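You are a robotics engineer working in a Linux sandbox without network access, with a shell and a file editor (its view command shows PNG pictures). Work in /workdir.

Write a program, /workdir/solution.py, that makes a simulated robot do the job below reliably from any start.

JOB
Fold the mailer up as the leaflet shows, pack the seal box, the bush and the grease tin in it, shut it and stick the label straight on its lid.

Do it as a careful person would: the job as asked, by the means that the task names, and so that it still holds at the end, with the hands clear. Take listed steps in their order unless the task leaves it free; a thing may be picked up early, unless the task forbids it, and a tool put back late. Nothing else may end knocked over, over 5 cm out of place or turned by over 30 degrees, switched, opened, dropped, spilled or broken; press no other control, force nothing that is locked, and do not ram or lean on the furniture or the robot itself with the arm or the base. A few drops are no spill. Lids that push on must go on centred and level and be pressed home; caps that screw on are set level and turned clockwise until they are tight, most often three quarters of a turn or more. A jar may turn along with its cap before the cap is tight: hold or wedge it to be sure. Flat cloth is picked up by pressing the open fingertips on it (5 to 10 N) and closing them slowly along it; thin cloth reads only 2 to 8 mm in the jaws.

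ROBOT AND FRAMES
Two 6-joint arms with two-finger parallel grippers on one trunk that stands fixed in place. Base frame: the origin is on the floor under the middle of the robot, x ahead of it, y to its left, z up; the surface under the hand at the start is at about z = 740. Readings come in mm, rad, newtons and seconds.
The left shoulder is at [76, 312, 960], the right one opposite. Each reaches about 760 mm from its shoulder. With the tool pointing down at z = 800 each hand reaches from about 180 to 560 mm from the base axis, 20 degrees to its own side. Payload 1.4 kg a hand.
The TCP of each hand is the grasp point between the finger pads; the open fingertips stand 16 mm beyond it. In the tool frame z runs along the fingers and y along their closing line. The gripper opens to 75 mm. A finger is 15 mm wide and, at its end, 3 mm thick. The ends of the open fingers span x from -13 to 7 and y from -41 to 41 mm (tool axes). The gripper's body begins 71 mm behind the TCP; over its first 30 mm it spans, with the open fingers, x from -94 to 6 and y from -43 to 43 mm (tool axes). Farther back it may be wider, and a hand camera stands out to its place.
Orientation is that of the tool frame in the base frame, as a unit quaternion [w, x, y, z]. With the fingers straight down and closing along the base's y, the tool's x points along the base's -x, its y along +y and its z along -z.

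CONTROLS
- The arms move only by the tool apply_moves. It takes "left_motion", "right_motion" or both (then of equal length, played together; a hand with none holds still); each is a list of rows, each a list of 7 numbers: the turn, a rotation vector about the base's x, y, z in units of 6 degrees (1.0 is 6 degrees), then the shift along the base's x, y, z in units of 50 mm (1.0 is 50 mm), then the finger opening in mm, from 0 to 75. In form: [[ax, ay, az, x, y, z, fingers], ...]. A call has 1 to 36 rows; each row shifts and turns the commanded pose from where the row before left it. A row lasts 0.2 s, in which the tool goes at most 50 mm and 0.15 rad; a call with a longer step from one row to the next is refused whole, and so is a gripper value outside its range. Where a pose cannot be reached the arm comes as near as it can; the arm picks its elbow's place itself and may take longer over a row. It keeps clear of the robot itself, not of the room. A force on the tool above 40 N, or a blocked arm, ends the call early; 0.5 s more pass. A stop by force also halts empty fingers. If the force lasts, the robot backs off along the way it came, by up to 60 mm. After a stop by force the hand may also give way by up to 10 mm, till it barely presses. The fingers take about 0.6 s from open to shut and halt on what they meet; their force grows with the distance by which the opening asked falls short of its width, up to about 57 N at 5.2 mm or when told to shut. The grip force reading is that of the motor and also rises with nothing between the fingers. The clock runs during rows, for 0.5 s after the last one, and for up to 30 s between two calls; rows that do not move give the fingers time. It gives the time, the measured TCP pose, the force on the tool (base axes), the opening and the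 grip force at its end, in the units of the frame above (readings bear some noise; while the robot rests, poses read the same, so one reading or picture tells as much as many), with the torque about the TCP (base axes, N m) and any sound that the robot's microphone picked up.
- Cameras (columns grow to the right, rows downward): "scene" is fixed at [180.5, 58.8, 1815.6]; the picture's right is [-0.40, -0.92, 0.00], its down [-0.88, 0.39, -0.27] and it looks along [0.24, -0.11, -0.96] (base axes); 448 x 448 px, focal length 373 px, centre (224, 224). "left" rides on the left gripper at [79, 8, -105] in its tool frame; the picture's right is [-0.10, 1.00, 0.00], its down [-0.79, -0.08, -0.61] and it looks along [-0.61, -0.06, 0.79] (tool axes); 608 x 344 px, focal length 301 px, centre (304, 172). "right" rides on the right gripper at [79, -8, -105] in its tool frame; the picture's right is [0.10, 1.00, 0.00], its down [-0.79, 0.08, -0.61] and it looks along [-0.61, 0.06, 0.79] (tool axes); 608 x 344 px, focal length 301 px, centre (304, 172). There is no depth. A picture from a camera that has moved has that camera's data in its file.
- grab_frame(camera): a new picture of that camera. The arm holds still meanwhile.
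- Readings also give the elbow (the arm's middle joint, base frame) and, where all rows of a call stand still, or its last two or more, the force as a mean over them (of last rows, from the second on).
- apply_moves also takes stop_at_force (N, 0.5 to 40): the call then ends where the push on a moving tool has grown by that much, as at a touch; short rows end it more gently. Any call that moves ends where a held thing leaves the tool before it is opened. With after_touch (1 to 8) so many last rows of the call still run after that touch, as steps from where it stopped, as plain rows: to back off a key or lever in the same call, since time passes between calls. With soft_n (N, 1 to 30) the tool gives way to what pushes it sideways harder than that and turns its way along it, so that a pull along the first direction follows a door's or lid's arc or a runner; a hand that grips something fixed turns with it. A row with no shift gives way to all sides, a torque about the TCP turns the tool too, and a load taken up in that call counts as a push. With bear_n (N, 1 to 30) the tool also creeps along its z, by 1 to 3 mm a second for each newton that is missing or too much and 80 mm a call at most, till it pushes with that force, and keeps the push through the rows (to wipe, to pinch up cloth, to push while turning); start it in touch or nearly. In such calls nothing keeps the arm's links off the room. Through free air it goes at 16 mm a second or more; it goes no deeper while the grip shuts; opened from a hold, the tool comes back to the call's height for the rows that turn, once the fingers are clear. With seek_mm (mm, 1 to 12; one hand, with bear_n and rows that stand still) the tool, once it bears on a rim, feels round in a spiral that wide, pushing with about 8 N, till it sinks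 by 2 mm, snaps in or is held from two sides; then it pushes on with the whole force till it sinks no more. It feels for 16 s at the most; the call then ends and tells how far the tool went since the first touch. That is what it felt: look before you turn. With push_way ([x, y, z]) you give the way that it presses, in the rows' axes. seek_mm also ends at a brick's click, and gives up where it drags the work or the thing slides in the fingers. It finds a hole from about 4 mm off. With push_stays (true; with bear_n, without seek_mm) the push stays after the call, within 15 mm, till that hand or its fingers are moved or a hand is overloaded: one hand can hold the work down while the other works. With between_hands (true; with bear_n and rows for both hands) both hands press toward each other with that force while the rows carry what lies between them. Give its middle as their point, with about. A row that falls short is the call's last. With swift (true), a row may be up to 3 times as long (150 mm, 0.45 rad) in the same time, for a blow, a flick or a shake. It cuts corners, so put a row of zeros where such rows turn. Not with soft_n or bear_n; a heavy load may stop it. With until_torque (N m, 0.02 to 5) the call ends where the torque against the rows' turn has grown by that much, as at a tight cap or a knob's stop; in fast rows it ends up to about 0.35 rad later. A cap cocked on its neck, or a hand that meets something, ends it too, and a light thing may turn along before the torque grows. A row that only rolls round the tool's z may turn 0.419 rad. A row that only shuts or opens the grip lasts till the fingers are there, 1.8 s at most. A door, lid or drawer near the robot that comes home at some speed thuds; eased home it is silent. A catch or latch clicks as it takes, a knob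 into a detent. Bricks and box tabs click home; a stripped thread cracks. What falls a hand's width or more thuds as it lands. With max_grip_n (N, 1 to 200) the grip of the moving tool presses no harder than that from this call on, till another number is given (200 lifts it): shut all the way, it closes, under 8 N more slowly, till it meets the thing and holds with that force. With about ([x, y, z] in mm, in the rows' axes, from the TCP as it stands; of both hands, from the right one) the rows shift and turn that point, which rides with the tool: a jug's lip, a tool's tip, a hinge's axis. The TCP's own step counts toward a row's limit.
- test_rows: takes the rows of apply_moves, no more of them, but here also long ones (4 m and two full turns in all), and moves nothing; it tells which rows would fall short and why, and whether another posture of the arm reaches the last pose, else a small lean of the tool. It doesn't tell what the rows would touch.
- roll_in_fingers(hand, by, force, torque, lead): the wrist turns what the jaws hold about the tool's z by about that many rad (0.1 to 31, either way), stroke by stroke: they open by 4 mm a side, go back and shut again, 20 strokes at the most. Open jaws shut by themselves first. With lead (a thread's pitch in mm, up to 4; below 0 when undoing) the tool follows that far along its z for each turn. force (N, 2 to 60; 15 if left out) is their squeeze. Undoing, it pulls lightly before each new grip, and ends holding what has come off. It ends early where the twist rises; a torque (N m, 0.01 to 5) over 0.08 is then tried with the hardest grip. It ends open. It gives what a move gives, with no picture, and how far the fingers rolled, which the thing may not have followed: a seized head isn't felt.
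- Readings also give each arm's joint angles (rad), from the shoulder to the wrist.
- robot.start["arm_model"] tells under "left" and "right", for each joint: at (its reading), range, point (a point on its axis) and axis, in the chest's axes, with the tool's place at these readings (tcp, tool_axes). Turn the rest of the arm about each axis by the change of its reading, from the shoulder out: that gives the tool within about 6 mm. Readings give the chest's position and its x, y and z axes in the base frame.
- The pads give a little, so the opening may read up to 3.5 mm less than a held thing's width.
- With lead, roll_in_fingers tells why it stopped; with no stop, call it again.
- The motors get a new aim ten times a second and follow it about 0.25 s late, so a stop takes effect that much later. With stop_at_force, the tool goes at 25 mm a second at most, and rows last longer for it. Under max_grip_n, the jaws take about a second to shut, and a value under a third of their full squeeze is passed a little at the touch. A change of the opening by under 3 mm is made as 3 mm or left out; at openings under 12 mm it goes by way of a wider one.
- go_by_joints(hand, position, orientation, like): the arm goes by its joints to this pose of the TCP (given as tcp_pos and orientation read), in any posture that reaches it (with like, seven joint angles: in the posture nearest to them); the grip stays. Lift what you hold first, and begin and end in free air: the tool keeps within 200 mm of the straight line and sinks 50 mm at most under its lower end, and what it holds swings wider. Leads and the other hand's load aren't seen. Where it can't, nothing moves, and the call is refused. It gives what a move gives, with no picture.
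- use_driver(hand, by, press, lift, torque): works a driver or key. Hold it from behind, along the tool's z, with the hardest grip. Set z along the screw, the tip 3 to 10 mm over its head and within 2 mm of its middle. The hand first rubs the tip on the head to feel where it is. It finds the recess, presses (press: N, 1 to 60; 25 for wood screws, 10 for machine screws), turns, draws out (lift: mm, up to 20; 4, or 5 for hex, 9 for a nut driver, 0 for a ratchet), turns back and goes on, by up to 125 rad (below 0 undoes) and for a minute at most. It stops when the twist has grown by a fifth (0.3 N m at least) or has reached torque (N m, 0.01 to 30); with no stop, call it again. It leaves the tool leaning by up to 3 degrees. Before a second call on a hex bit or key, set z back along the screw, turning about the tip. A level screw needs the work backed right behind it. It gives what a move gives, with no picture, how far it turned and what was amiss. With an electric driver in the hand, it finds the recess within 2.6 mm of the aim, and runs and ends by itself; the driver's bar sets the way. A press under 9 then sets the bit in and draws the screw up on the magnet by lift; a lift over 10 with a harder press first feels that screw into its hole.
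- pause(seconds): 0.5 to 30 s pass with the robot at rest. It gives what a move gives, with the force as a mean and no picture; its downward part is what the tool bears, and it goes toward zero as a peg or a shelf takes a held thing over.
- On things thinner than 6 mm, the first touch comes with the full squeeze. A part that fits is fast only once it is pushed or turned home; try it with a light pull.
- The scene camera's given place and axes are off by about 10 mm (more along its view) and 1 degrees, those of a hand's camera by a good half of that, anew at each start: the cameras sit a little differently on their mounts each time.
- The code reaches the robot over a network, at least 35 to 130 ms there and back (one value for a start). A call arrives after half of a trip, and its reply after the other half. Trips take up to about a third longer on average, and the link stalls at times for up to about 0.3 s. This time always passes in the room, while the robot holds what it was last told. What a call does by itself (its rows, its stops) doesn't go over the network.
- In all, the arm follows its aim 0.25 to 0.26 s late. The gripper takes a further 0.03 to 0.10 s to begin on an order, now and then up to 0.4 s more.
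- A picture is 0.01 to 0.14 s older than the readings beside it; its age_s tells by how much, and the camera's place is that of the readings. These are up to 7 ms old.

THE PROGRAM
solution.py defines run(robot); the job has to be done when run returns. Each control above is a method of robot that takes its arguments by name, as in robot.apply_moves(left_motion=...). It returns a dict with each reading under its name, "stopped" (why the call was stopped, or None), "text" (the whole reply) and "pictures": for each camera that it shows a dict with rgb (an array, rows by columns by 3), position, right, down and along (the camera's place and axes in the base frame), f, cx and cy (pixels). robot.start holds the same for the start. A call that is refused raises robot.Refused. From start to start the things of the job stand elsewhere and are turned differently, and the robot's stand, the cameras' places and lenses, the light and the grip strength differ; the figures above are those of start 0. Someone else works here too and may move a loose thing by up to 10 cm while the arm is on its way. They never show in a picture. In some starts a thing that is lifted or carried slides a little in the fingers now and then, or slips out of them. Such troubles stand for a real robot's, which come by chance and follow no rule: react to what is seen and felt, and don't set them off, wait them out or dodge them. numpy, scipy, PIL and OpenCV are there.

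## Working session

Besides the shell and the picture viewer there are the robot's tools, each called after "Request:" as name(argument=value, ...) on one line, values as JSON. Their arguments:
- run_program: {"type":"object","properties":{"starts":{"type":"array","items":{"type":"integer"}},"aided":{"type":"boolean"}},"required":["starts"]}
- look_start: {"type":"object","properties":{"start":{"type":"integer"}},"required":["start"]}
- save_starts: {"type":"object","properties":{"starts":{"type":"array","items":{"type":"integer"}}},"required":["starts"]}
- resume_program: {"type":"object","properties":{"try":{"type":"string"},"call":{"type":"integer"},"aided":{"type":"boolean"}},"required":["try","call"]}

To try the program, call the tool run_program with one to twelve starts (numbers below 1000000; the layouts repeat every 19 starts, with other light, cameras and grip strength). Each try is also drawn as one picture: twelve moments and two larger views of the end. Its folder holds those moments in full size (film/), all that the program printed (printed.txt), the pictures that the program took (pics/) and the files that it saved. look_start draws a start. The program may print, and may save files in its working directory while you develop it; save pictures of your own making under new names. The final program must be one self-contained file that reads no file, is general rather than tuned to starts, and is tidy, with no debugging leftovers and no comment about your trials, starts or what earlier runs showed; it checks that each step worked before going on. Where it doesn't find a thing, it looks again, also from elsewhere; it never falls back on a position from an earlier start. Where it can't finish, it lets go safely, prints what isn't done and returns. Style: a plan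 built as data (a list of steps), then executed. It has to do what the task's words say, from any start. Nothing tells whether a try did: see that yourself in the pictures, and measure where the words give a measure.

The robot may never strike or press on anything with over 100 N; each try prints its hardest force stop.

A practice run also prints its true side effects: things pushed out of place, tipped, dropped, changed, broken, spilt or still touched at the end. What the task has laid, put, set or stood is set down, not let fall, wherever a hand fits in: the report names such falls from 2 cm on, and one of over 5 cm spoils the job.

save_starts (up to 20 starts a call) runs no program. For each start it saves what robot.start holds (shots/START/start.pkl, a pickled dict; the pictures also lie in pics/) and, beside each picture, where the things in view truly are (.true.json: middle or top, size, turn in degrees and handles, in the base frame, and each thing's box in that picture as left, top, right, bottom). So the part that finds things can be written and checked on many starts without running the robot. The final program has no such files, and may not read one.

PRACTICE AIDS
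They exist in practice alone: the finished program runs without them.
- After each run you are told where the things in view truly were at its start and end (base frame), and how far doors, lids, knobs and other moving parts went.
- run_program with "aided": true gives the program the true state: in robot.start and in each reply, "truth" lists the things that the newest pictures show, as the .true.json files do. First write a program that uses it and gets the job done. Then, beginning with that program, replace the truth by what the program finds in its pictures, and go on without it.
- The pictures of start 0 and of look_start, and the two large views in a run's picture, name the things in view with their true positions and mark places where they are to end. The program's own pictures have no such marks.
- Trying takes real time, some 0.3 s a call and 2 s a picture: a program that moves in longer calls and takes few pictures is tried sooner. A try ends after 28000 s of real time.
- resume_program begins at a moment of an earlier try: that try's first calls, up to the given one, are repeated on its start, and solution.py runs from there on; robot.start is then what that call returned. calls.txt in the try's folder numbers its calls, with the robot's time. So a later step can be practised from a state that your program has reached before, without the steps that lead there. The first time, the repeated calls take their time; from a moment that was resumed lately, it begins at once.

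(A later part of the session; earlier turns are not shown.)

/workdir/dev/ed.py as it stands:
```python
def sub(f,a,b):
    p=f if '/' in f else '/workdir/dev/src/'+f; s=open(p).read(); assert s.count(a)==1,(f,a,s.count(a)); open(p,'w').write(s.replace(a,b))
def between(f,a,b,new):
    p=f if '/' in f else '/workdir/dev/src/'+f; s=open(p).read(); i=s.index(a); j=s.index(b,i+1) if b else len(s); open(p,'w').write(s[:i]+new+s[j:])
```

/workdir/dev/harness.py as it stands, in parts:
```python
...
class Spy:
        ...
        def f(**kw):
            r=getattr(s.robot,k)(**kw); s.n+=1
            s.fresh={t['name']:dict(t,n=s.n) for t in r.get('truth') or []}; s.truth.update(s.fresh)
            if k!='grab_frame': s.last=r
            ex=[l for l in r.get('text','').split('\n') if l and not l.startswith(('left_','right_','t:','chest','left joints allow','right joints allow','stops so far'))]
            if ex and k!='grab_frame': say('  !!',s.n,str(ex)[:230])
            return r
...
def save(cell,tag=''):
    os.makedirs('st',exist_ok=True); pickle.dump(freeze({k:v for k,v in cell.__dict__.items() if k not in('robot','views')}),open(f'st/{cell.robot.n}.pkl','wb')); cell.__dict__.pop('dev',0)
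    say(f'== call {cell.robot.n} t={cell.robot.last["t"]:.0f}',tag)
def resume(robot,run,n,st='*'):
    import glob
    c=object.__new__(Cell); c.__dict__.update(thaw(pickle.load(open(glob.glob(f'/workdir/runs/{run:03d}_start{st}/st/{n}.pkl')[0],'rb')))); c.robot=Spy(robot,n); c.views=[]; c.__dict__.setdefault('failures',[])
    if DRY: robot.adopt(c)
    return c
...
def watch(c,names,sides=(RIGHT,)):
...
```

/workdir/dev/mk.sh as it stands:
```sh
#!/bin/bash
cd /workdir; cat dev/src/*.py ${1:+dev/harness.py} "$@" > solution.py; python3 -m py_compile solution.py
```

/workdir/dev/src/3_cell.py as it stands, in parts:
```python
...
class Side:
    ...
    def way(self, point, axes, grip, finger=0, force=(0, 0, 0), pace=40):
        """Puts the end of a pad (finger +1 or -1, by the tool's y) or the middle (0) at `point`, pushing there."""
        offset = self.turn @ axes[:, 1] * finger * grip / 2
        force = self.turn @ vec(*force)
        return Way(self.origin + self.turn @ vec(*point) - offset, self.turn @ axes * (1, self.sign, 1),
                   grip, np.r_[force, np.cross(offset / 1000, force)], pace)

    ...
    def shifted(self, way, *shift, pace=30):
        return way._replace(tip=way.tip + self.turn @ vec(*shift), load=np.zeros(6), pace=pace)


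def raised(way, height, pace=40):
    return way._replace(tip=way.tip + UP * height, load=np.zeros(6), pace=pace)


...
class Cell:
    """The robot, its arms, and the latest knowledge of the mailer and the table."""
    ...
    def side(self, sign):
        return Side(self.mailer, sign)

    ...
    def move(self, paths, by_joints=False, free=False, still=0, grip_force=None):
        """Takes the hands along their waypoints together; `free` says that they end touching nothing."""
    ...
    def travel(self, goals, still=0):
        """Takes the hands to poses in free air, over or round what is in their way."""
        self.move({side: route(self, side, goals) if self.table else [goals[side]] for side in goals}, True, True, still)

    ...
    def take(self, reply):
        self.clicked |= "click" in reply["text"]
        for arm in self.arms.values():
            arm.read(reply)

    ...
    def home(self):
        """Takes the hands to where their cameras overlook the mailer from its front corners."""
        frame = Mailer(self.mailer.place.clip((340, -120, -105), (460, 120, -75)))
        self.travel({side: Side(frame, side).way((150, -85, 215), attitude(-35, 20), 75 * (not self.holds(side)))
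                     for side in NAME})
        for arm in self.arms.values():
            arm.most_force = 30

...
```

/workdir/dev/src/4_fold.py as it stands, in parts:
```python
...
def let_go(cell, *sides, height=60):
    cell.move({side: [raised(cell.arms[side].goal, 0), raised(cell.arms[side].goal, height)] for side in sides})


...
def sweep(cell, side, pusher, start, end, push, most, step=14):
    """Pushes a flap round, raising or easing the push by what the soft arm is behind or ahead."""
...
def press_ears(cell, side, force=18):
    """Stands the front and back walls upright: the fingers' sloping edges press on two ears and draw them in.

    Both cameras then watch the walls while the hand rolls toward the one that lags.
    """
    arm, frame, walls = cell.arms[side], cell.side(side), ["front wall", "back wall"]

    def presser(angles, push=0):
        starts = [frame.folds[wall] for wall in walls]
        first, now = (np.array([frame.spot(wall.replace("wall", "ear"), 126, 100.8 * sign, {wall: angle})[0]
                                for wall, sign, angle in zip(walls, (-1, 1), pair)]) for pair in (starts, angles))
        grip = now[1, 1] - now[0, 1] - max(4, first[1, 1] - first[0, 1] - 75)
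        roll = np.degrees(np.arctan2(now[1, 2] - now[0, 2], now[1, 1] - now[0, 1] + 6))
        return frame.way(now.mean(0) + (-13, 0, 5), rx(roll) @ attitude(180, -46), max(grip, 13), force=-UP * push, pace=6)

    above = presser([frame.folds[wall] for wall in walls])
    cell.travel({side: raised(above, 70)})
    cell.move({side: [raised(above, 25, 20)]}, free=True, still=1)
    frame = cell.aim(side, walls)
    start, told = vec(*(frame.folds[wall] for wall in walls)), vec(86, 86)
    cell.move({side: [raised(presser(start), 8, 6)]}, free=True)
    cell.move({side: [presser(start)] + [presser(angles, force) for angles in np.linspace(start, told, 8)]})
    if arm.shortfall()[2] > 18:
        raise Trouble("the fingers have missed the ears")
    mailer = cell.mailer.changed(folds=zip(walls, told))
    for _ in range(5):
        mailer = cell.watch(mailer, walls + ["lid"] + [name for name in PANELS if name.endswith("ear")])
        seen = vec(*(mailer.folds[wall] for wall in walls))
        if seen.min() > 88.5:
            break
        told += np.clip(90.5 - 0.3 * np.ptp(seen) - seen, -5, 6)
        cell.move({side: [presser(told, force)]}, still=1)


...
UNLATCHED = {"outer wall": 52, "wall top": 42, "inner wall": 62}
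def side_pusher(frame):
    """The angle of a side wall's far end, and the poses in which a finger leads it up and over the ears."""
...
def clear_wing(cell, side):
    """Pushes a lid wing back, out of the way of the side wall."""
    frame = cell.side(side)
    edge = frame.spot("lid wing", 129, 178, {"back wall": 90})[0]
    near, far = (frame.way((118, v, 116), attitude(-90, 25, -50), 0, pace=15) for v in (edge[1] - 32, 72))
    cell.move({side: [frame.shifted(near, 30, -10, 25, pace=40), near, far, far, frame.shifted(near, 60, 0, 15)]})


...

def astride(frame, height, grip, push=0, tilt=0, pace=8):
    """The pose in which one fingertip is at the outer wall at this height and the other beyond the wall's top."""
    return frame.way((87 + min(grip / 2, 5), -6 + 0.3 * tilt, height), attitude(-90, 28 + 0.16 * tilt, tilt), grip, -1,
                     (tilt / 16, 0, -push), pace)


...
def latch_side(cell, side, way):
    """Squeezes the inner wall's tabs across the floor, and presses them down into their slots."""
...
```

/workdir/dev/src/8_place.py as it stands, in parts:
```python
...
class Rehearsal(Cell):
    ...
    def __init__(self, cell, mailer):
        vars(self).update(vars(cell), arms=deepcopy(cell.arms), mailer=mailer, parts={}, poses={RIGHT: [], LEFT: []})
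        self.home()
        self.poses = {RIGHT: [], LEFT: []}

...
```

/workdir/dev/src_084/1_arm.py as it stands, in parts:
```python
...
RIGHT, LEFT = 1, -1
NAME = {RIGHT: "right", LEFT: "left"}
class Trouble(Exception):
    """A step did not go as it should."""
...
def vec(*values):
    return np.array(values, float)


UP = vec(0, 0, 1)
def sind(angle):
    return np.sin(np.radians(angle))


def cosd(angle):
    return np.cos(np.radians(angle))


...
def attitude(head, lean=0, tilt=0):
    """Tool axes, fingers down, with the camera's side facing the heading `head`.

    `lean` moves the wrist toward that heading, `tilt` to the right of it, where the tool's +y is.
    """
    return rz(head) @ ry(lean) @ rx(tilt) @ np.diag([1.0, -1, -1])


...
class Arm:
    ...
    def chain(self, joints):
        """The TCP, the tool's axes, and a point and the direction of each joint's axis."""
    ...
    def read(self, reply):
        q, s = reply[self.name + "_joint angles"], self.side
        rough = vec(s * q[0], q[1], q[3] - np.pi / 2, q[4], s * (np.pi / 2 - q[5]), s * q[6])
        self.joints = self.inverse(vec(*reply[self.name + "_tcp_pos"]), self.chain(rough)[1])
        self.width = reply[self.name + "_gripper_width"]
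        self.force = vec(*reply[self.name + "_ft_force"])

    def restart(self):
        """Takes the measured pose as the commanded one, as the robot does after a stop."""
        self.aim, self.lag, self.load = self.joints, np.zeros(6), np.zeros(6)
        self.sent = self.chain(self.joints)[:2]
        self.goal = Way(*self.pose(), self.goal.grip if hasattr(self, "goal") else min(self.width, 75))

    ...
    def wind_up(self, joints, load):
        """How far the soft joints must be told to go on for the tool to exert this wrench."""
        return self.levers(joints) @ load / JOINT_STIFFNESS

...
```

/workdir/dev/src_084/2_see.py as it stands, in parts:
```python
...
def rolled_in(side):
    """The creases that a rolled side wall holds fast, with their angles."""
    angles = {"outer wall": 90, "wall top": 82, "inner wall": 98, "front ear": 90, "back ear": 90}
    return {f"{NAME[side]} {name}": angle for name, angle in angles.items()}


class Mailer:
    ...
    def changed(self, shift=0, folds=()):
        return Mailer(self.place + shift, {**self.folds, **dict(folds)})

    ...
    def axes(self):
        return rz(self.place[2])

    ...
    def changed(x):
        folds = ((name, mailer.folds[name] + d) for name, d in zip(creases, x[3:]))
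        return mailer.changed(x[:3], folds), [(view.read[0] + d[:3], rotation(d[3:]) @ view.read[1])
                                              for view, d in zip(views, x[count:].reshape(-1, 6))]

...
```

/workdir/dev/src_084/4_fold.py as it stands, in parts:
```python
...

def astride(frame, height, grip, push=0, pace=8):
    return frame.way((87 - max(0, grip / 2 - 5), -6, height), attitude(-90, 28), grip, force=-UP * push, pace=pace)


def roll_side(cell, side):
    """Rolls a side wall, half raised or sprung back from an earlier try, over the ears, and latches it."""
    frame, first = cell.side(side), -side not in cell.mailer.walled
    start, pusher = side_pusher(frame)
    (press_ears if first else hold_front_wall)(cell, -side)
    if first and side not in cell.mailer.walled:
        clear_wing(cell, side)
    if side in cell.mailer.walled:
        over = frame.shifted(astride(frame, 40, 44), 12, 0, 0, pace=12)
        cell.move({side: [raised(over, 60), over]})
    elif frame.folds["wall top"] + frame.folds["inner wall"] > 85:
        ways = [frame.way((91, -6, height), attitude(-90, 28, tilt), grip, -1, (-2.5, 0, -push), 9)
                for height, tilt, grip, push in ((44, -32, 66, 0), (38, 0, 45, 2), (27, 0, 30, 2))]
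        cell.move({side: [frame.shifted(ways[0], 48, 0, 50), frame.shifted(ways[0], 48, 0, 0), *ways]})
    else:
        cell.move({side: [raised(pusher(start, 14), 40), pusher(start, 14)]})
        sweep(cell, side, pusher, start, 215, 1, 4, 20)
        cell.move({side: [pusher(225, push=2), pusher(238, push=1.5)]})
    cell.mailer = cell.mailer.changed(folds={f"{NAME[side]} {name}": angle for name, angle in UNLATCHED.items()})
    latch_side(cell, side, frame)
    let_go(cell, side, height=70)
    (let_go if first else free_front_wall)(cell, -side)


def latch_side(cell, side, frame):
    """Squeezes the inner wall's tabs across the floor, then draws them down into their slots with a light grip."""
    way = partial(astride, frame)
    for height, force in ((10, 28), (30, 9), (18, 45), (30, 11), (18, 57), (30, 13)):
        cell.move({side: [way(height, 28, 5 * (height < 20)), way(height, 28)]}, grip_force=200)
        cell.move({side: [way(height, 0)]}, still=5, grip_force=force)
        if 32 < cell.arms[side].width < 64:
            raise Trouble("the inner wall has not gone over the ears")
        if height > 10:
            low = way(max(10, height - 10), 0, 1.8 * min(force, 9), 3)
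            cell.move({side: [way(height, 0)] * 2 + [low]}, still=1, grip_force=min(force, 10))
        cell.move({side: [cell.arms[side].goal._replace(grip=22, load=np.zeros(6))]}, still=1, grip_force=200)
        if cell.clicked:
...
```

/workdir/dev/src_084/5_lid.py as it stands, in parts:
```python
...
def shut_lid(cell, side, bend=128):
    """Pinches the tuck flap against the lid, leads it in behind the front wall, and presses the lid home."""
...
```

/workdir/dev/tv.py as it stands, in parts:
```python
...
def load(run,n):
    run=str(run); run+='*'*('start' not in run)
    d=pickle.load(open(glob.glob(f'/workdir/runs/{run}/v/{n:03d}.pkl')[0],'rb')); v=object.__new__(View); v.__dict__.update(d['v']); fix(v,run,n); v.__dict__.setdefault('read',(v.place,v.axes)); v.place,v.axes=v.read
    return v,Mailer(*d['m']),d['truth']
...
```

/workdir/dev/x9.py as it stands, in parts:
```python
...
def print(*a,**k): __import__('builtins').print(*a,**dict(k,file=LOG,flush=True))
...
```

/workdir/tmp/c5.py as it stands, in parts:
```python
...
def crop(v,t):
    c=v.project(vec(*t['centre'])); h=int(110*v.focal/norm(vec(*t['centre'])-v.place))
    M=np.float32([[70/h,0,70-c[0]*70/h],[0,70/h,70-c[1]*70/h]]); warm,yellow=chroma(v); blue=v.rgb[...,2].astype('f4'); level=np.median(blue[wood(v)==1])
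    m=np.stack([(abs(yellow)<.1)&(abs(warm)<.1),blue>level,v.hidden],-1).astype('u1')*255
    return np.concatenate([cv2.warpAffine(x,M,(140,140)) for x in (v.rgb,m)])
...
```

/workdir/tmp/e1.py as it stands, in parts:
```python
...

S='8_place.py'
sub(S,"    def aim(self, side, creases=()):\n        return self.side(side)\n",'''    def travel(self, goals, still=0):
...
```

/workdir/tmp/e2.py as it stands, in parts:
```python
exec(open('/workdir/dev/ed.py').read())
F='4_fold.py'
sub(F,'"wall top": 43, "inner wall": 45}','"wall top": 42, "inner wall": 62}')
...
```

```bash
cd /workdir; cat runs/087*/log.txt | cut -c1-170
```

```text
443 r [82 -7  9] w 28 fw=91.2 bw=91.4 row=89.1 rwt=71.6 riw=97.1 g 0 F [2 0 0] [459  87 741 -89   0]
445 r [85 -5 10] w 8 fw=91.2 bw=91.4 row=90.0 rwt=69.0 riw=111.0 g 43 F [ 2  0 -1] [459  87 742 -89   0]
447 r [84 -6  9] w 8 fw=91.3 bw=91.4 row=90.0 rwt=69.8 riw=110.3 g 43 F [-1  1  0] [459  87 741 -89   0]
449 r [80 -5 15] w 22 fw=91.3 bw=91.4 row=89.3 rwt=69.9 riw=100.0 g 1 F [0 1 0] [459  87 741 -89   0]
451 r [79 -4 30] w 28 fw=91.3 bw=91.5 row=88.4 rwt=70.2 riw=89.0 g 0 F [0 0 1] [459  87 741 -89   0]
453 r [84 -3 30] w 9 bw=91.4 row=90.0 rwt=69.3 riw=110.8 g 26 F [ 1 -1 -1] [459  88 741 -88   0]
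455 r [84 -2 32] w 9 bw=91.4 row=90.0 rwt=69.9 riw=110.2 g 26 F [ 4 -2  0] [459  87 742 -88   0]
457 r [80 -3 34] w 22 bw=91.4 row=88.6 rwt=69.3 riw=93.3 g 0 F [0 0 0] [459  87 741 -88   0]
459 r [76 -1 28] w 28 bw=91.4 row=87.9 rwt=69.2 riw=86.0 g 0 F [ 0  2 -1] [459  87 741 -88   0]
461 r [84  1 28] w 8 bw=91.3 row=90.0 rwt=68.6 riw=111.4 g 48 F [ 1 -1 -1] [459  88 741 -88   0]
463 r [84  1 28] w 8 bw=91.3 row=90.0 rwt=69.5 riw=110.6 g 48 F [ 0  2 -4] [459  88 741 -88   0]
465 r [84 -4 20] w 22 fw=91.3 bw=91.3 row=89.9 rwt=69.4 riw=109.1 g 0 F [-1  2  0] [459  88 741 -88   0]
467 r [83 -5 27] w 28 fw=91.3 bw=91.5 row=89.9 rwt=69.4 riw=109.0 g 0 F [ 0 -1  0] [459  88 741 -88   0]
469 r [84 -4 32] w 9 bw=91.4 row=90.0 rwt=69.3 riw=110.7 g 34 F [ 3 -3  0] [459  88 741 -88   0]
471 r [84 -3 31] w 9 bw=91.4 row=90.0 rwt=69.7 riw=110.3 g 33 F [1 0 0] [459  88 742 -88   0]
473 r [81 -3 31] w 22 bw=91.5 row=88.9 rwt=69.7 riw=96.0 g 1 F [1 1 0] [459  88 741 -88   0]
475 r [77 -1 28] w 28 bw=91.4 row=88.2 rwt=69.9 riw=88.4 g 0 F [ 0  1 -1] [459  88 741 -88   0]
477 r [84  0 26] w 9 bw=91.4 row=90.0 rwt=69.4 riw=110.6 g 32 F [ 1  0 -3] [459  88 741 -88   0]
479 r [84  1 27] w 9 bw=91.4 row=90.0 rwt=69.9 riw=110.2 g 32 F [ 3 -2 -1] [459  88 741 -88   0]
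481 r [82 -2 28] w 22 bw=91.4 row=89.2 rwt=69.8 riw=99.3 g 1 F [0 0 0] [459  88 741 -88   0]
```

```bash
cd /workdir; cat > dev/x10.py <<'E'
@guard
def run(robot):
    c=resume(robot,84,441,13); c.take(robot.start); c.clicked=False; s=RIGHT; f=c.side(s)
    for a in c.arms.values(): a.restart()
    c.arms[RIGHT].goal=c.arms[RIGHT].goal._replace(grip=22)
    def w(z,g,lean=47,push=0,v=30): return f.way((87-max(0,g/2-5),v,z),attitude(-90,lean),g,force=-UP*push,pace=6)
    watch(c,list(rolled_in(RIGHT))[:3],(RIGHT,LEFT))
    c.move({s:[w(30,22,28,v=0),w(30,18)]},still=2)
    for z in 22,16,10,6: c.move({s:[w(z,18,push=3)]},still=1)
    c.move({s:[w(8,0,push=3)]},still=5,grip_force=10)
    for p in 10,18,26,0:
        x=w(8,0,push=p); x=x._replace(load=np.r_[x.load[:3],np.cross(-0.087*x.axes[:,2],x.load[:3])])
        c.move({s:[x]},still=3)
    c.move({s:[w(20,22)]},grip_force=200)
E
dev/mk.sh dev/x9.py dev/x10.py
```

```text
(no output)
```

Request:
resume_program(try="runs/085_start13", call=507, aided=true)

```text
start 13: the program ran to its end; ended at 914 s after 33 calls; force stops 0; side effects: pk mailer right inner is still touched; pk mailer left front ear is still touched; pk mailer left back ear is still touched; picture: runs/088_start13/film.png
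truly, at the start (base frame, mm): mailer middle [260.0, 97.0, 741.0], turned -83.0 degrees; seal box middle [537.0, 340.0, 748.0], turned -95.0 degrees; mailer inside top [263.0, 97.0, 743.0], turned -83.0 degrees; bush middle [351.0, 343.0, 749.0], turned 130.0 degrees; grease tin middle [421.0, 273.0, 749.0], turned -163.0 degrees; label middle [384.0, -376.0, 815.0], turned -127.0 degrees; mailer right outer wall middle [274.0, -23.0, 741.0], turned to -0.0 degrees (shut 90.0, open 0.0); mailer right wall top middle [278.0, -55.0, 741.0], turned to 0.0 degrees (shut 90.0, open 0.0); mailer right inner wall middle [282.0, -87.0, 741.0], turned to 0.0 degrees (shut 90.0, open 0.0); mailer right front ear middle [192.0, -23.0, 741.0], turned to -0.0 degrees (shut 90.0, open 0.0); mailer right back ear middle [355.0, -3.0, 741.0], turned to 0.0 degrees (shut 90.0, open 0.0); mailer left inner wall middle [237.0, 281.0, 741.0], turned to 0.0 degrees (shut 90.0, open 0.0); mailer left back ear middle [327.0, 217.0, 741.0], turned to 0.0 degrees (shut 90.0, open 0.0); mailer left wall top middle [241.0, 249.0, 741.0], turned to 0.0 degrees (shut 90.0, open 0.0); mailer front wall middle [177.0, 87.0, 741.0], turned to 0.0 degrees (shut 90.0, open 0.0); mailer left lid wing middle [412.0, 218.0, 741.0], turned to 0.0 degrees (shut 90.0, open 0.0)
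truly, at the end (base frame, mm): mailer middle [459.0, 88.0, 741.0], turned -88.0 degrees; mailer inside top [463.0, 88.0, 743.0], turned -88.0 degrees; grease tin middle [540.0, 502.0, 749.0], turned -154.0 degrees; label middle [384.0, -376.0, 815.0], turned -127.0 degrees; mailer right outer wall middle [462.0, -3.0, 771.0], turned to 89.4 degrees (shut 90.0, open 0.0); mailer right inner wall middle [462.0, 7.0, 774.0], turned to 101.8 degrees (shut 90.0, open 0.0); mailer right wall top middle [462.0, 0.0, 802.0], turned to 69.2 degrees (shut 90.0, open 0.0); mailer left back ear middle [488.0, 166.0, 769.0], turned to 113.8 degrees (shut 90.0, open 0.0); mailer left front ear middle [426.0, 166.0, 769.0], turned to 109.3 degrees (shut 90.0, open 0.0); mailer right front ear middle [432.0, -1.0, 769.0], turned to 89.6 degrees (shut 90.0, open 0.0); mailer left outer wall middle [455.0, 208.0, 742.0], turned to 0.3 degrees (shut 90.0, open 0.0); mailer left lid wing middle [505.0, 190.0, 853.0], turned to 7.0 degrees (shut 90.0, open 0.0); mailer right lid wing middle [516.0, -12.0, 853.0], turned to -3.8 degrees (shut 90.0, open 0.0); mailer back wall middle [512.0, 89.0, 771.0], turned to 91.5 degrees (shut 90.0, open 0.0); mailer front wall middle [406.0, 86.0, 771.0], turned to 91.3 degrees (shut 90.0, open 0.0); mailer left wall top middle [454.0, 241.0, 742.0], turned to 0.3 degrees (shut 90.0, open 0.0)
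truly, parts that move: mailer right outer wall turns from 90 (shut) to 0 (open) degrees: -0 at the start, -0 to 89.5 on the way, 89.4 at the end; mailer right wall top turns from 90 (shut) to 0 (open) degrees: 0 at the start, 0 to 73.2 on the way, 69.2 at the end; mailer right inner wall turns from 90 (shut) to 0 (open) degrees: 0 at the start, 0 to 103.4 on the way, 101.8 at the end; mailer right front ear turns from 90 (shut) to 0 (open) degrees: -0 at the start, -0 to 89.6 on the way, 89.6 at the end; mailer right back ear turns from 90 (shut) to 0 (open) degrees: 0 at the start, 0 to 0 on the way, 0 at the end; mailer left inner wall turns from 90 (shut) to 0 (open) degrees: 0 at the start, 0 to 0 on the way, 0 at the end; mailer left back ear turns from 90 (shut) to 0 (open) degrees: 0 at the start, 0 to 113.8 on the way, 113.8 at the end; mailer left wall top turns from 90 (shut) to 0 (open) degrees: 0 at the start, 0 to 0.3 on the way, 0.3 at the end
```

```bash
cd /workdir; cat runs/088*/log.txt | cut -c1-170; ls runs/088*/film
```

```text
444 r [83 28 28] w 18 row=89.1 rwt=73.2 riw=96.5 g 1 F [1 1 0] [459  87 741 -88   0]
447 r [83 28 13] w 18 row=89.3 rwt=73.2 riw=99.1 g 0 F [ 0  0 -2] [459  87 741 -88   0]
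450 r [82 28 12] w 18 row=89.3 rwt=73.1 riw=99.0 g 1 F [ 0  1 -7] [459  87 741 -88   0]
453 r [82 28 12] w 19 row=89.3 rwt=73.2 riw=99.0 g 2 F [-1  3 -8] [459  87 741 -88   0]
456 r [82 28 12] w 19 row=89.3 rwt=73.2 riw=99.0 g 2 F [ -2   4 -10] [459  87 741 -88   0]
459 r [82 29 12] w 16 row=89.3 rwt=72.9 riw=99.7 g 7 F [ 1  2 -9] [459  87 741 -88   0]
462 r [83 28 11] w 16 row=89.3 rwt=72.9 riw=99.8 g 6 F [  0   2 -16] [459  87 741 -88   0]
465 r [85 26  8] w 15 row=89.4 rwt=72.5 riw=100.5 g 9 F [ -1   4 -26] [459  87 741 -88   0]
468 r [88 23  1] w 15 row=89.4 rwt=72.6 riw=100.6 g 9 F [  0   4 -36] [459  87 741 -88   0]
471 r [82 30 13] w 15 row=89.4 rwt=71.6 riw=102.0 g 7 F [-2  3 -2] [459  87 741 -88   0]
474 r [82 31 18] w 22 row=89.4 rwt=69.2 riw=101.9 g 0 F [0 0 1] [459  88 741 -88   0]
00_892s.png
01_892s.png
02_892s.png
03_892s.png
04_892s.png
05_892s.png
06_914s.png
07_914s.png
08_914s.png
09_914s.png
10_914s.png
11_914s.png
```

```bash
cd /workdir; python3 -c "
from PIL import Image
im=Image.open('runs/088_start13/film.png'); print(im.size); w,h=im.size; im.crop((0,int(h*.6),w,h)).save('tmp/a.png')"
```

```text
(1280, 1000)
```

View /workdir/tmp/a.png

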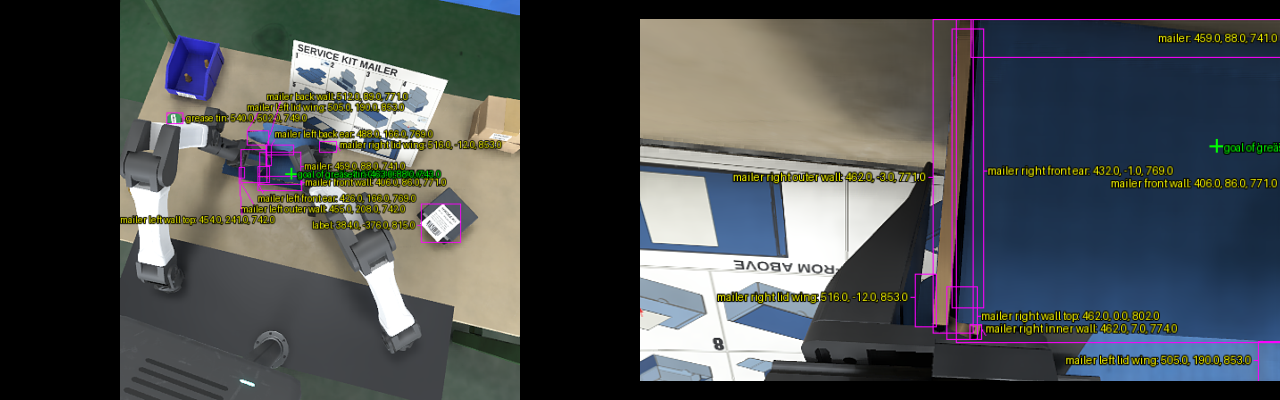

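```bash
cd /workdir; cat > dev/x10.py <<'E'
def ridge(frame, tilt, push, depth=20):
    axes = attitude(-90, 28 + 0.16 * tilt, tilt)
    grip = (9 - depth * sind(tilt)) / cosd(tilt)
    return frame.way(vec(83, -16 + 0.2 * tilt, 63) + depth * axes[:, 2], axes, grip, 1, (-0.2 * push, 0, -push), 9)
@guard
def run(robot):
    c=resume(robot,84,441,13); c.take(robot.start); c.clicked=False; s=RIGHT; f=c.side(s)
    for a in c.arms.values(): a.restart()
    c.arms[RIGHT].goal=c.arms[RIGHT].goal._replace(grip=22)
    watch(c,list(rolled_in(RIGHT))[:3],(RIGHT,))
    c.move({s:[ridge(f,0,0)._replace(grip=24)]},still=2)
    c.move({s:[ridge(f,0,0)._replace(grip=0)]},still=5,grip_force=20)
    for t,p in (0,14),(-10,14),(-20,14),(-35,16),(-50,18):
        c.move({s:[ridge(f,t,p)._replace(grip=0)]})
    c.move({s:[ridge(f,-50,26)]},still=4)
    c.move({s:[ridge(f,-50,26)._replace(grip=50)]},still=4)
    c.move({s:[ridge(f,-50,0)._replace(grip=50)]},still=4)
E
dev/mk.sh dev/x9.py dev/x10.py
```

```text
(no output)
```

Request:
resume_program(try="runs/085_start13", call=507, aided=true)

```text
start 13: the program ran to its end; ended at 913 s after 20 calls; force stops 0; side effects: pk mailer right inner is still touched; pk mailer left front ear is still touched; pk mailer left back ear is still touched; picture: runs/089_start13/film.png
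truly, at the start (base frame, mm): mailer middle [260.0, 97.0, 741.0], turned -83.0 degrees; seal box middle [537.0, 340.0, 748.0], turned -95.0 degrees; mailer inside top [263.0, 97.0, 743.0], turned -83.0 degrees; bush middle [351.0, 343.0, 749.0], turned 130.0 degrees; grease tin middle [421.0, 273.0, 749.0], turned -163.0 degrees; label middle [384.0, -376.0, 815.0], turned -127.0 degrees; mailer right outer wall middle [274.0, -23.0, 741.0], turned to -0.0 degrees (shut 90.0, open 0.0); mailer right wall top middle [278.0, -55.0, 741.0], turned to 0.0 degrees (shut 90.0, open 0.0); mailer right inner wall middle [282.0, -87.0, 741.0], turned to 0.0 degrees (shut 90.0, open 0.0); mailer right front ear middle [192.0, -23.0, 741.0], turned to -0.0 degrees (shut 90.0, open 0.0); mailer right back ear middle [355.0, -3.0, 741.0], turned to 0.0 degrees (shut 90.0, open 0.0); mailer left inner wall middle [237.0, 281.0, 741.0], turned to 0.0 degrees (shut 90.0, open 0.0); mailer left back ear middle [327.0, 217.0, 741.0], turned to 0.0 degrees (shut 90.0, open 0.0); mailer left wall top middle [241.0, 249.0, 741.0], turned to 0.0 degrees (shut 90.0, open 0.0); mailer front wall middle [177.0, 87.0, 741.0], turned to 0.0 degrees (shut 90.0, open 0.0); mailer left lid wing middle [412.0, 218.0, 741.0], turned to 0.0 degrees (shut 90.0, open 0.0)
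truly, at the end (base frame, mm): mailer middle [458.0, 87.0, 741.0], turned -89.0 degrees; seal box middle [399.0, 485.0, 748.0], turned -158.0 degrees; mailer inside top [462.0, 87.0, 743.0], turned -89.0 degrees; grease tin middle [540.0, 502.0, 749.0], turned -154.0 degrees; label middle [384.0, -376.0, 815.0], turned -127.0 degrees; mailer right outer wall middle [461.0, -6.0, 771.0], turned to 85.5 degrees (shut 90.0, open 0.0); mailer right front ear middle [431.0, -1.0, 769.0], turned to 89.3 degrees (shut 90.0, open 0.0); mailer right wall top middle [460.0, -5.0, 802.0], turned to 69.3 degrees (shut 90.0, open 0.0); mailer right inner wall middle [460.0, 20.0, 784.0], turned to 65.9 degrees (shut 90.0, open 0.0); mailer left back ear middle [488.0, 166.0, 769.0], turned to 112.7 degrees (shut 90.0, open 0.0); mailer left front ear middle [426.0, 166.0, 769.0], turned to 108.9 degrees (shut 90.0, open 0.0); mailer left outer wall middle [456.0, 208.0, 742.0], turned to 0.4 degrees (shut 90.0, open 0.0); mailer left lid wing middle [506.0, 189.0, 853.0], turned to 7.0 degrees (shut 90.0, open 0.0); mailer back wall middle [512.0, 88.0, 771.0], turned to 91.5 degrees (shut 90.0, open 0.0); mailer front wall middle [405.0, 86.0, 771.0], turned to 91.3 degrees (shut 90.0, open 0.0); mailer right lid wing middle [515.0, -13.0, 853.0], turned to -4.3 degrees (shut 90.0, open 0.0)
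truly, parts that move: mailer right outer wall turns from 90 (shut) to 0 (open) degrees: -0 at the start, -0 to 89.8 on the way, 85.5 at the end; mailer right wall top turns from 90 (shut) to 0 (open) degrees: 0 at the start, 0 to 71.4 on the way, 69.3 at the end; mailer right inner wall turns from 90 (shut) to 0 (open) degrees: 0 at the start, 0 to 104.7 on the way, 65.9 at the end; mailer right front ear turns from 90 (shut) to 0 (open) degrees: -0 at the start, -0 to 89.5 on the way, 89.3 at the end; mailer right back ear turns from 90 (shut) to 0 (open) degrees: 0 at the start, 0 to 0 on the way, 0 at the end; mailer left inner wall turns from 90 (shut) to 0 (open) degrees: 0 at the start, 0 to 0 on the way, 0 at the end; mailer left back ear turns from 90 (shut) to 0 (open) degrees: 0 at the start, 0 to 112.7 on the way, 112.7 at the end; mailer left wall top turns from 90 (shut) to 0 (open) degrees: 0 at the start, 0 to 0 on the way, 0 at the end
```

```bash
cd /workdir; cat runs/089*/log.txt | cut -c1-170
```

```text
443 r [86 -5 42] w 25 row=88.4 rwt=71.0 riw=89.3 g 0 F [1 0 0] [459  87 741 -89   0]
445 r [85 -4 46] w 10 row=89.6 rwt=71.4 riw=102.3 g 20 F [ 1  0 -3] [459  87 741 -89   0]
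447 r [83 -7 44] w 10 row=89.8 rwt=70.1 riw=104.7 g 18 F [ -1   1 -20] [459  87 741 -89   0]
449 r [85 -6 42] w 11 row=89.6 rwt=70.3 riw=104.6 g 25 F [ -1   1 -15] [459  87 741 -89   0]
451 r [83 -6 42] w 15 row=88.9 rwt=67.7 riw=98.9 g 20 F [  1   1 -15] [459  87 741 -89   0]
453 r [82 -7 38] w 22 row=87.6 rwt=69.0 riw=83.8 g 24 F [ -2   1 -20] [459  87 741 -89   0]
455 r [82 -8 34] w 32 row=85.2 rwt=63.9 riw=72.5 g 18 F [ -3   2 -23] [459  87 741 -89   0]
457 r [ 80 -12  18] w 42 row=85.7 rwt=70.7 riw=65.8 g 22 F [  1  -2 -25] [459  87 741 -89   0]
459 r [ 78 -11  15] w 51 row=85.8 rwt=71.1 riw=65.9 g 9 F [  5  -5 -21] [459  87 741 -89   0]
461 r [ 84 -13  33] w 50 row=85.5 rwt=69.3 riw=65.9 g 0 F [0 0 0] [458  87 741 -89   0]
```

```bash
cd /workdir; cat > dev/x10.py <<'E'
@guard
def run(robot):
    c=resume(robot,84,441,13); c.take(robot.start); c.clicked=False; s=RIGHT; f=c.side(s)
    for a in c.arms.values(): a.restart()
    c.arms[RIGHT].goal=c.arms[RIGHT].goal._replace(grip=22)
    a=c.arms[LEFT]; a.goal=a.goal._replace(grip=21,load=np.r_[-18*UP,0,0,0]); a.sent=a.chain(a.joints+a.wind_up(a.joints,a.goal.load))[:2]
    watch(c,['front wall','back wall']+list(rolled_in(RIGHT))[:3],(RIGHT,LEFT))
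    let_go(c,LEFT)
    latch_side(c,RIGHT,partial(astride,c.side(RIGHT)))
E
dev/mk.sh dev/x9.py dev/x10.py
```

```text
(no output)
```

Request:
resume_program(try="runs/085_start13", call=507, aided=true)

```text
start 13: the program ran to its end; ended at 916 s after 27 calls; force stops 0; side effects: none; picture: runs/090_start13/film.png
truly, at the start (base frame, mm): mailer middle [260.0, 97.0, 741.0], turned -83.0 degrees; seal box middle [537.0, 340.0, 748.0], turned -95.0 degrees; mailer inside top [263.0, 97.0, 743.0], turned -83.0 degrees; bush middle [351.0, 343.0, 749.0], turned 130.0 degrees; grease tin middle [421.0, 273.0, 749.0], turned -163.0 degrees; label middle [384.0, -376.0, 815.0], turned -127.0 degrees; mailer right outer wall middle [274.0, -23.0, 741.0], turned to -0.0 degrees (shut 90.0, open 0.0); mailer right wall top middle [278.0, -55.0, 741.0], turned to 0.0 degrees (shut 90.0, open 0.0); mailer right inner wall middle [282.0, -87.0, 741.0], turned to 0.0 degrees (shut 90.0, open 0.0); mailer right front ear middle [192.0, -23.0, 741.0], turned to -0.0 degrees (shut 90.0, open 0.0); mailer right back ear middle [355.0, -3.0, 741.0], turned to 0.0 degrees (shut 90.0, open 0.0); mailer left inner wall middle [237.0, 281.0, 741.0], turned to 0.0 degrees (shut 90.0, open 0.0); mailer left back ear middle [327.0, 217.0, 741.0], turned to 0.0 degrees (shut 90.0, open 0.0); mailer left wall top middle [241.0, 249.0, 741.0], turned to 0.0 degrees (shut 90.0, open 0.0); mailer front wall middle [177.0, 87.0, 741.0], turned to 0.0 degrees (shut 90.0, open 0.0); mailer left lid wing middle [412.0, 218.0, 741.0], turned to 0.0 degrees (shut 90.0, open 0.0)
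truly, at the end (base frame, mm): mailer middle [464.0, 83.0, 741.0], turned -88.0 degrees; seal box middle [399.0, 485.0, 748.0], turned -158.0 degrees; mailer inside top [468.0, 83.0, 743.0], turned -88.0 degrees; label middle [384.0, -376.0, 815.0], turned -127.0 degrees; mailer right inner wall middle [467.0, -1.0, 773.0], turned to 99.1 degrees (shut 90.0, open 0.0); mailer right wall top middle [467.0, -5.0, 801.0], turned to 80.1 degrees (shut 90.0, open 0.0); mailer right outer wall middle [467.0, -8.0, 771.0], turned to 89.6 degrees (shut 90.0, open 0.0); mailer right front ear middle [435.0, -6.0, 771.0], turned to 89.5 degrees (shut 90.0, open 0.0); mailer right back ear middle [498.0, -4.0, 771.0], turned to 89.5 degrees (shut 90.0, open 0.0); mailer left lid wing middle [518.0, 186.0, 853.0], turned to 7.0 degrees (shut 90.0, open 0.0); mailer front wall middle [409.0, 81.0, 771.0], turned to 87.2 degrees (shut 90.0, open 0.0); mailer left front ear middle [430.0, 166.0, 771.0], turned to 97.5 degrees (shut 90.0, open 0.0); mailer right lid wing middle [528.0, -16.0, 853.0], turned to -3.8 degrees (shut 90.0, open 0.0); mailer lid middle [523.0, 85.0, 853.0], turned to -0.4 degrees (shut 90.0, open 0.0); mailer left back ear middle [493.0, 168.0, 771.0], turned to 98.7 degrees (shut 90.0, open 0.0); mailer back wall middle [520.0, 85.0, 771.0], turned to 87.5 degrees (shut 90.0, open 0.0)
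truly, parts that move: mailer right outer wall turns from 90 (shut) to 0 (open) degrees: -0 at the start, -0 to 90.2 on the way, 89.6 at the end; mailer right wall top turns from 90 (shut) to 0 (open) degrees: 0 at the start, 0 to 80.1 on the way, 80.1 at the end; mailer right inner wall turns from 90 (shut) to 0 (open) degrees: 0 at the start, 0 to 110.7 on the way, 99.1 at the end; mailer right front ear turns from 90 (shut) to 0 (open) degrees: -0 at the start, -0 to 89.7 on the way, 89.5 at the end; mailer right back ear turns from 90 (shut) to 0 (open) degrees: 0 at the start, 0 to 89.7 on the way, 89.5 at the end; mailer left inner wall turns from 90 (shut) to 0 (open) degrees: 0 at the start, 0 to 0 on the way, 0 at the end; mailer left back ear turns from 90 (shut) to 0 (open) degrees: 0 at the start, 0 to 112.4 on the way, 98.7 at the end; mailer left wall top turns from 90 (shut) to 0 (open) degrees: 0 at the start, 0 to 0 on the way, 0 at the end
```

```bash
cd /workdir; cat runs/090*/log.txt | cut -c1-170
```

```text
444 l [-67   4 113] w 23 fw=81.7 bw=82.3 row=89.0 rwt=72.5 riw=95.1 g 0 F [ 0 -2  2] [458  81 742 -88   0]
447 r [83 -7 10] w 28 fw=81.6 bw=81.7 row=88.7 rwt=72.7 riw=88.7 g 1 F [ 1 -2  1] [461  77 744 -88   1]
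450 r [93 -5 11] w 8 fw=81.8 bw=81.8 row=89.9 rwt=69.3 riw=110.7 g 44 F [ 0 -1  2] [463  78 744 -88   1]
453 r [93 -6  9] w 8 fw=82.0 bw=82.1 row=90.1 rwt=70.4 riw=109.8 g 43 F [ 1 -2  3] [462  79 744 -88   1]
456 r [87 -3 16] w 22 fw=82.0 bw=82.1 row=90.0 rwt=70.4 riw=108.5 g 0 F [0 1 0] [462  78 741 -88   0]
459 r [83 -2 30] w 26 fw=82.0 bw=82.1 row=90.0 rwt=70.4 riw=108.5 g 0 F [-1  1  0] [462  78 741 -88   0]
462 r [90 -2 30] w 9 fw=82.1 bw=82.2 row=90.2 rwt=70.7 riw=109.4 g 22 F [0 0 0] [462  81 742 -88   0]
  !! 463 ['heard: click, click']
465 r [89  0 31] w 9 fw=86.9 bw=87.2 row=89.7 rwt=80.1 riw=100.3 g 24 F [-1  1  1] [464  83 745 -88   0]
468 r [85 -2 32] w 22 fw=87.2 bw=87.5 row=89.6 rwt=80.1 riw=99.1 g 0 F [0 0 0] [464  83 741 -88   0]
```

```bash
cd /workdir; cat > tmp/e.py <<'E'
exec(open('/workdir/dev/ed.py').read())
between('4_fold.py','def astride(',None,'''def astride(frame, height, grip, push=0, pace=8):
    return frame.way((87 - max(0, grip / 2 - 5), -6, height), attitude(-90, 28), grip, force=-UP * push, pace=pace)


def roll_side(cell, side):
    """Rolls a side wall, half raised or sprung back from an earlier try, over the ears, and latches it."""
    frame, first = cell.side(side), -side not in cell.mailer.walled
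    start, pusher = side_pusher(frame)
    (press_ears if first else hold_front_wall)(cell, -side)
    if first and side not in cell.mailer.walled:
        clear_wing(cell, side)
    if side in cell.mailer.walled:
        over = frame.shifted(astride(frame, 40, 44), 12, 0, 0, pace=12)
        cell.move({side: [raised(over, 60), over]})
    elif frame.folds["wall top"] + frame.folds["inner wall"] > 85:
        ways = [frame.way((91, -6, height), attitude(-90, 28, tilt), grip, -1, (-2.5, 0, -push), 9)
                for height, tilt, grip, push in ((44, -32, 66, 0), (38, 0, 45, 2), (27, 0, 30, 2))]
        cell.move({side: [frame.shifted(ways[0], 48, 0, 50), frame.shifted(ways[0], 48, 0, 0), *ways]})
    else:
        cell.move({side: [raised(pusher(start, 14), 40), pusher(start, 14)]})
        sweep(cell, side, pusher, start, 215, 1, 4, 20)
        cell.move({side: [pusher(225, push=2), pusher(238, push=1.5)]})
    cell.mailer = cell.mailer.changed(folds={f"{NAME[side]} {name}": angle for name, angle in UNLATCHED.items()})
    latch_side(cell, side, frame, ((14, 45), (32, 22), (30, 14)))
    (let_go if first else free_front_wall)(cell, -side)
    latch_side(cell, side, frame, ((16, 45), (32, 22), (30, 14), (26, 30)))
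    let_go(cell, side, height=70)


def latch_side(cell, side, frame, grips):
    """Squeezes the inner wall's tabs across the floor and pushes them down, at these heights and forces till they click."""
    way = partial(astride, frame)
    for height, force in grips:
        if cell.clicked:
            break
        cell.move({side: [way(height, 28, 5 * (height < 20)), way(height, 28)]})
        cell.move({side: [way(height, 0)]}, still=5, grip_force=force)
        if 32 < cell.arms[side].width < 64:
            raise Trouble("the inner wall has not gone over the ears")
        if not cell.clicked:
            cell.move({side: [way(height, 0, min(25, 1.5 * force))] * 5 + [way(height, 0)]})
        cell.move({side: [way(height, 22)]}, still=2, grip_force=200)
''')
sub('4_fold.py','''vec(86, 86)''','''vec(84.5, 84.5)''')
sub('4_fold.py','''        if seen.min() > 88.5:
            break
        told += np.clip(90.5 - 0.3 * np.ptp(seen) - seen, -5, 6)''','''        if 85 < seen.min() and seen.max() < 88.5:
            break
        told += np.clip(87 - seen, -5, 6)''')
sub('4_fold.py','''    Both cameras then watch the walls while the hand rolls toward the one that lags.
''','''    Both cameras then watch the walls while the hand rolls toward the one that lags. They must stay a little
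    short of square, or the side wall's top comes to rest on them.
''')
sub('8_place.py','''parts={}, poses''','''parts={}, clicked=False, poses''')
E
python3 tmp/e.py; N=40 W=200 dev/lg.py 84 2:725:800 15:775:812 18:655:780; dev/tc.sh 84 2 730 758 | cut -c1-110
```

```text
#### 2 
728 at [441 43 -78] err [-1 -1 0] sh 0.9 l=/-11 tf=68/73
=728 t=1411 fold tuck flap in ok
729 go (-1,) [-21, 35]
aim l [-3 -1 0] 0.0
763 at [442 47 -69] err [-1 -2 0] sh 0.88 fw=91/91 l=50/51 tf=70/72
=763 t=1476 shut lid FAILED
764 go (-1,) [-36, 22]
aim l [2 0 0] -1.5
798 at [453 78 -72] err [0 -2 0] sh 0.9 l=52/54 tf=64/65
=798 t=1543 shut lid FAILED
799 go (-1,) [-25, 42]
aim l [0 0 0] 0.0
#### 15 
775 go (-1,) [-7, 28]
aim l [-4 -1 -3] 0.3
809 at [456 85 -70] err [0 -1 0] sh 0.87 bw=91/91 l=50/51 tf=71/73
=809 t=1495 shut lid FAILED
810 go (-1,) [-27, 34]
aim l [1 6 1] 6.6
#### 18 
659 at [450 88 -78] err [1 -1 0] sh 0.9 l=/-11 tf=69/71
=659 t=1251 fold tuck flap in ok
660 go (-1,) [-7, 33]
aim l [-4 -1 -2] 0.1
694 at [404 95 -65] err [1 -1 0] sh 0.91 l=12/14 tf=81/81 rlw=81/82
=694 t=1314 shut lid FAILED
694 slide [403 93 -65] [450 95 -66]
695 detour r 1 slide_by_wall 0.7
708 at [457 104 -64] err [-2 -2 -1] sh 0.91
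709 go (-1,) [-31, 36]
aim l [-6 6 -2] 3.4
743 at [427 93 -52] err [1 0 0] sh 0.88 l=14/17 tf=82/82 rwt=94/82
=743 t=1404 shut lid FAILED
744 go (-1,) [-50, 11]
aim l [-7 8 -2] 3.5
778 at [431 103 -50] err [-1 -2 0] sh 0.91 fw=89/89 bw=91/91 l=91/84 tf=88/101 riw=87/98 BAD
=778 t=1464 shut lid ok
779 go () [27]
730 travel:2 R at 88 -37 98 err 1 -1 -1 F 0 -1 -2 w 38 g 0
731 anchor:6 R at 87 -18 44 err 0 -2 0 F 0 1 -2 w 38 g 0
732 anchor:7 R at 87 -17 45 err 0 -1 1 F 0 0 1 w 9 g 31
733 anchor:8 R at 87 -23 36 err 0 -7 -8 cmd 0 0 -16 F -1 4 -23 w 9 g 31
734 travel:2 r at 87 -22 38 err 0 -6 -6 cmd 0 0 -16 F -1 6 -22 w 9 g 30
734 travel:2 L at -68 92 229 err 1 -3 2 F 0 0 0 w 62 g 0
736 shut_lid:24 r at 87 -22 38 err 0 -6 -6 cmd 0 0 -16 F 0 5 -22 w 9 g 31
736 shut_lid:24 L at -37 99 197 err -1 3 1 F -1 1 0 w 59 g 0
737 follow:4 r at 87 -21 38 err 0 -5 -6 cmd 0 0 -16 F -1 6 -22 w 9 g 31
737 follow:4 L at -39 82 179 err -3 4 -2 cmd 0 0 -1 F 0 -5 -2 w 59 g 0
738 follow:4 r at 87 -22 38 err 0 -6 -6 cmd 0 0 -16 F 0 4 -23 w 9 g 31
738 follow:4 L at -37 68 172 err -1 0 -1 cmd 0 -1 -2 F 0 -1 -2 w 59 g 0
739 follow:4 r at 87 -21 38 err 0 -5 -6 cmd 0 0 -16 F -1 5 -23 w 9 g 31
739 follow:4 L at -36 57 164 err 0 -2 -1 cmd 1 -1 -2 F 1 1 -2 w 62 g 0
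740 follow:4 r at 87 -21 38 err 0 -5 -6 cmd 0 0 -16 F 0 5 -22 w 9 g 31
740 follow:4 L at -36 49 152 err 0 -5 -3 cmd 1 -1 -2 F 0 1 -1 w 62 g 0
741 follow:4 r at 87 -21 38 err 0 -5 -6 cmd 0 0 -16 F 0 6 -22 w 9 g 31
741 follow:4 L at -37 45 148 err -1 -1 1 cmd 1 -1 -2 F 1 0 -2 w 55 g 0
742 follow:4 r at 87 -21 38 err 0 -5 -6 cmd 0 0 -16 F 0 4 -22 w 9 g 31
742 follow:4 L at -35 40 144 err 1 1 3 cmd 1 0 -1 F 0 -3 -3 w 46 g 0
743 follow:4 r at 87 -21 38 err 0 -5 -6 cmd 0 0 -16 F -1 4 -23 w 9 g 31
743 follow:4 L at -34 40 141 err 2 4 6 cmd 1 0 -1 F 0 -1 -2 w 40 g 1
744 shut_lid:27 r at 87 -21 38 err 0 -5 -6 cmd 0 0 -16 F -1 5 -23 w 9 g 31
744 shut_lid:27 L at -35 40 141 err 1 5 7 F 0 2 -1 w 40 g 2
745 shut_lid:28 R at 88 -37 99 err 1 -1 0 F 1 -1 2 w 38 g 0
746 follow:4 L at -34 28 139 err 2 5 10 F 0 -2 -2 w 40 g 2
747 follow:4 L at -34 12 128 err 2 3 8 cmd 0 0 -1 F 0 -1 -2 w 40 g 2
748 follow:4 L at -33 4 116 err 3 6 7 cmd 1 0 -2 F 0 -2 -3 w 40 g 2
749 follow:4 L at -33 -5 104 err 3 4 6 cmd 0 -1 -3 F -1 0 -4 w 40 g 2
750 follow:4 L at -33 -12 93 err 3 2 4 cmd 0 -1 -3 F 0 1 -5 w 40 g 3
751 follow:4 L at -33 -15 87 err 3 1 5 cmd 0 -1 -3 F -2 -2 -2 w 40 g 3
752 follow:4 L at -34 -15 83 err 2 2 4 cmd 0 -1 -3 F 1 -2 -6 w 40 g 2
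753 follow:4 L at -34 -16 83 err 2 2 4 cmd -1 -1 -3 F 0 1 -4 w 40 g 2
754 shut_lid:30 L at -35 -32 86 err 1 4 0 cmd 0 -1 -3 F -1 -1 -3 w 63 g 1
755 shut_lid:31 L at -36 -37 62 err 0 4 -1 cmd 0 0 -12 F 0 1 -13 w 63 g 2
756 let_go:1 L at -36 -42 122 err 0 0 -1 F 0 -1 1 w 63 g 0
757 travel:2 R at 151 -85 218 err 1 0 3 F 0 0 0 w 75 g 0
757 travel:2 L at -151 -81 213 err -1 4 -2 F 1 0 0 w 75 g 0
```

```bash
cd /workdir; for s in 4 9 11 6 15 18; do echo "# $s"; grep -E "shut_lid:(27|30|31)|follow:4<shut_lid:29" runs/084_start$s/trace.txt | grep -E " [RL] at" | sed -E 's/ [a-z_]+:[0-9]+<[a-z_]+:[0-9]+//; s/ F .* w/ w/' | sed -n '1p;4p;9,11p'; done; cat > dev/x10.py <<'E'
@guard
def run(robot):
    c=resume(robot,84,728,2); c.home()
    global follow; _f=follow; n=[0]
    def follow(cell,side,ways,*a):
        n[0]+=1
        if n[0]==2:
            cell.travel({-side:cell.side(-side).way((150,-50,100),attitude(-25,42),75)})
            watch(c,['front wall','lid','tuck flap','right lid wing','left lid wing'],(-side,))
        _f(cell,side,ways,*a)
    shut_lid(c,LEFT); Cell.move=traced2
E
dev/mk.sh dev/x9.py dev/x10.py
```

```text
# 4
621 L at -35 34 141 err 2 3 8 cmd 0 0 0 w 40 g 2
625 L at -33 -7 112 err 3 0 5 cmd 1 0 -3 w 40 g 2
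630 L at -35 -22 77 err 1 0 1 cmd 0 0 -3 w 40 g 3
631 L at -37 -45 78 err -1 -4 -5 cmd 0 -1 -3 w 63 g 0
632 L at -35 -48 54 err 0 -2 -6 cmd 0 0 -12 w 63 g 0
# 9
731 L at -36 38 141 err 0 7 8 cmd 0 0 0 w 40 g 2
735 L at -35 -7 113 err 2 0 6 cmd 1 -1 -2 w 40 g 2
740 L at -38 -23 75 err -1 0 -2 cmd -1 -1 -3 w 40 g 4
741 L at -41 -48 75 err -4 -7 -8 cmd 0 -1 -3 w 62 g 0
742 L at -38 -50 55 err -1 -3 -5 cmd 0 0 -12 w 62 g 0
# 11
710 L at -39 39 137 err 2 4 6 cmd 0 0 0 w 38 g 2
714 L at -37 0 112 err 3 4 7 cmd 0 0 -2 w 39 g 1
719 L at -38 -16 79 err 3 3 5 cmd -1 -1 -3 w 40 g 3
720 L at -38 -31 83 err 3 5 2 cmd 0 -1 -3 w 63 g 2
721 L at -39 -47 54 err 2 -4 -5 cmd 0 0 -12 w 63 g 1
# 6
832 L at -37 39 139 err 2 5 7 cmd 0 0 0 w 38 g 3
836 L at -36 -1 114 err 3 3 7 cmd 0 -1 -2 w 39 g 2
841 L at -37 -16 81 err 2 3 4 cmd -2 -1 -2 w 39 g 2
842 L at -37 -33 85 err 2 4 1 cmd 0 -1 -3 w 62 g 1
843 L at -39 -48 54 err 1 -4 -7 cmd 0 0 -12 w 62 g 0
# 15
790 L at -35 40 138 err 2 4 6 cmd 0 0 0 w 39 g 2
794 L at -34 4 114 err 3 5 7 cmd 0 -1 -2 w 39 g 1
799 L at -35 -15 80 err 2 3 4 cmd -1 -1 -2 w 39 g 3
800 L at -36 -29 85 err 2 6 2 cmd 0 -1 -3 w 63 g 1
801 L at -36 -38 60 err 1 3 -1 cmd 0 0 -12 w 63 g 2
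# 18
675 L at -35 40 139 err 1 6 6 cmd 0 0 0 w 38 g 2
679 L at -34 3 114 err 3 6 6 cmd 0 -1 -1 w 39 g 3
684 L at -31 -7 92 err 5 12 15 cmd -1 -2 -2 w 40 g 5
685 L at -33 -17 93 err 4 20 9 cmd 0 -1 -3 w 62 g 2
686 L at -35 -16 76 err 1 26 15 cmd 0 0 -12 w 62 g 1
```

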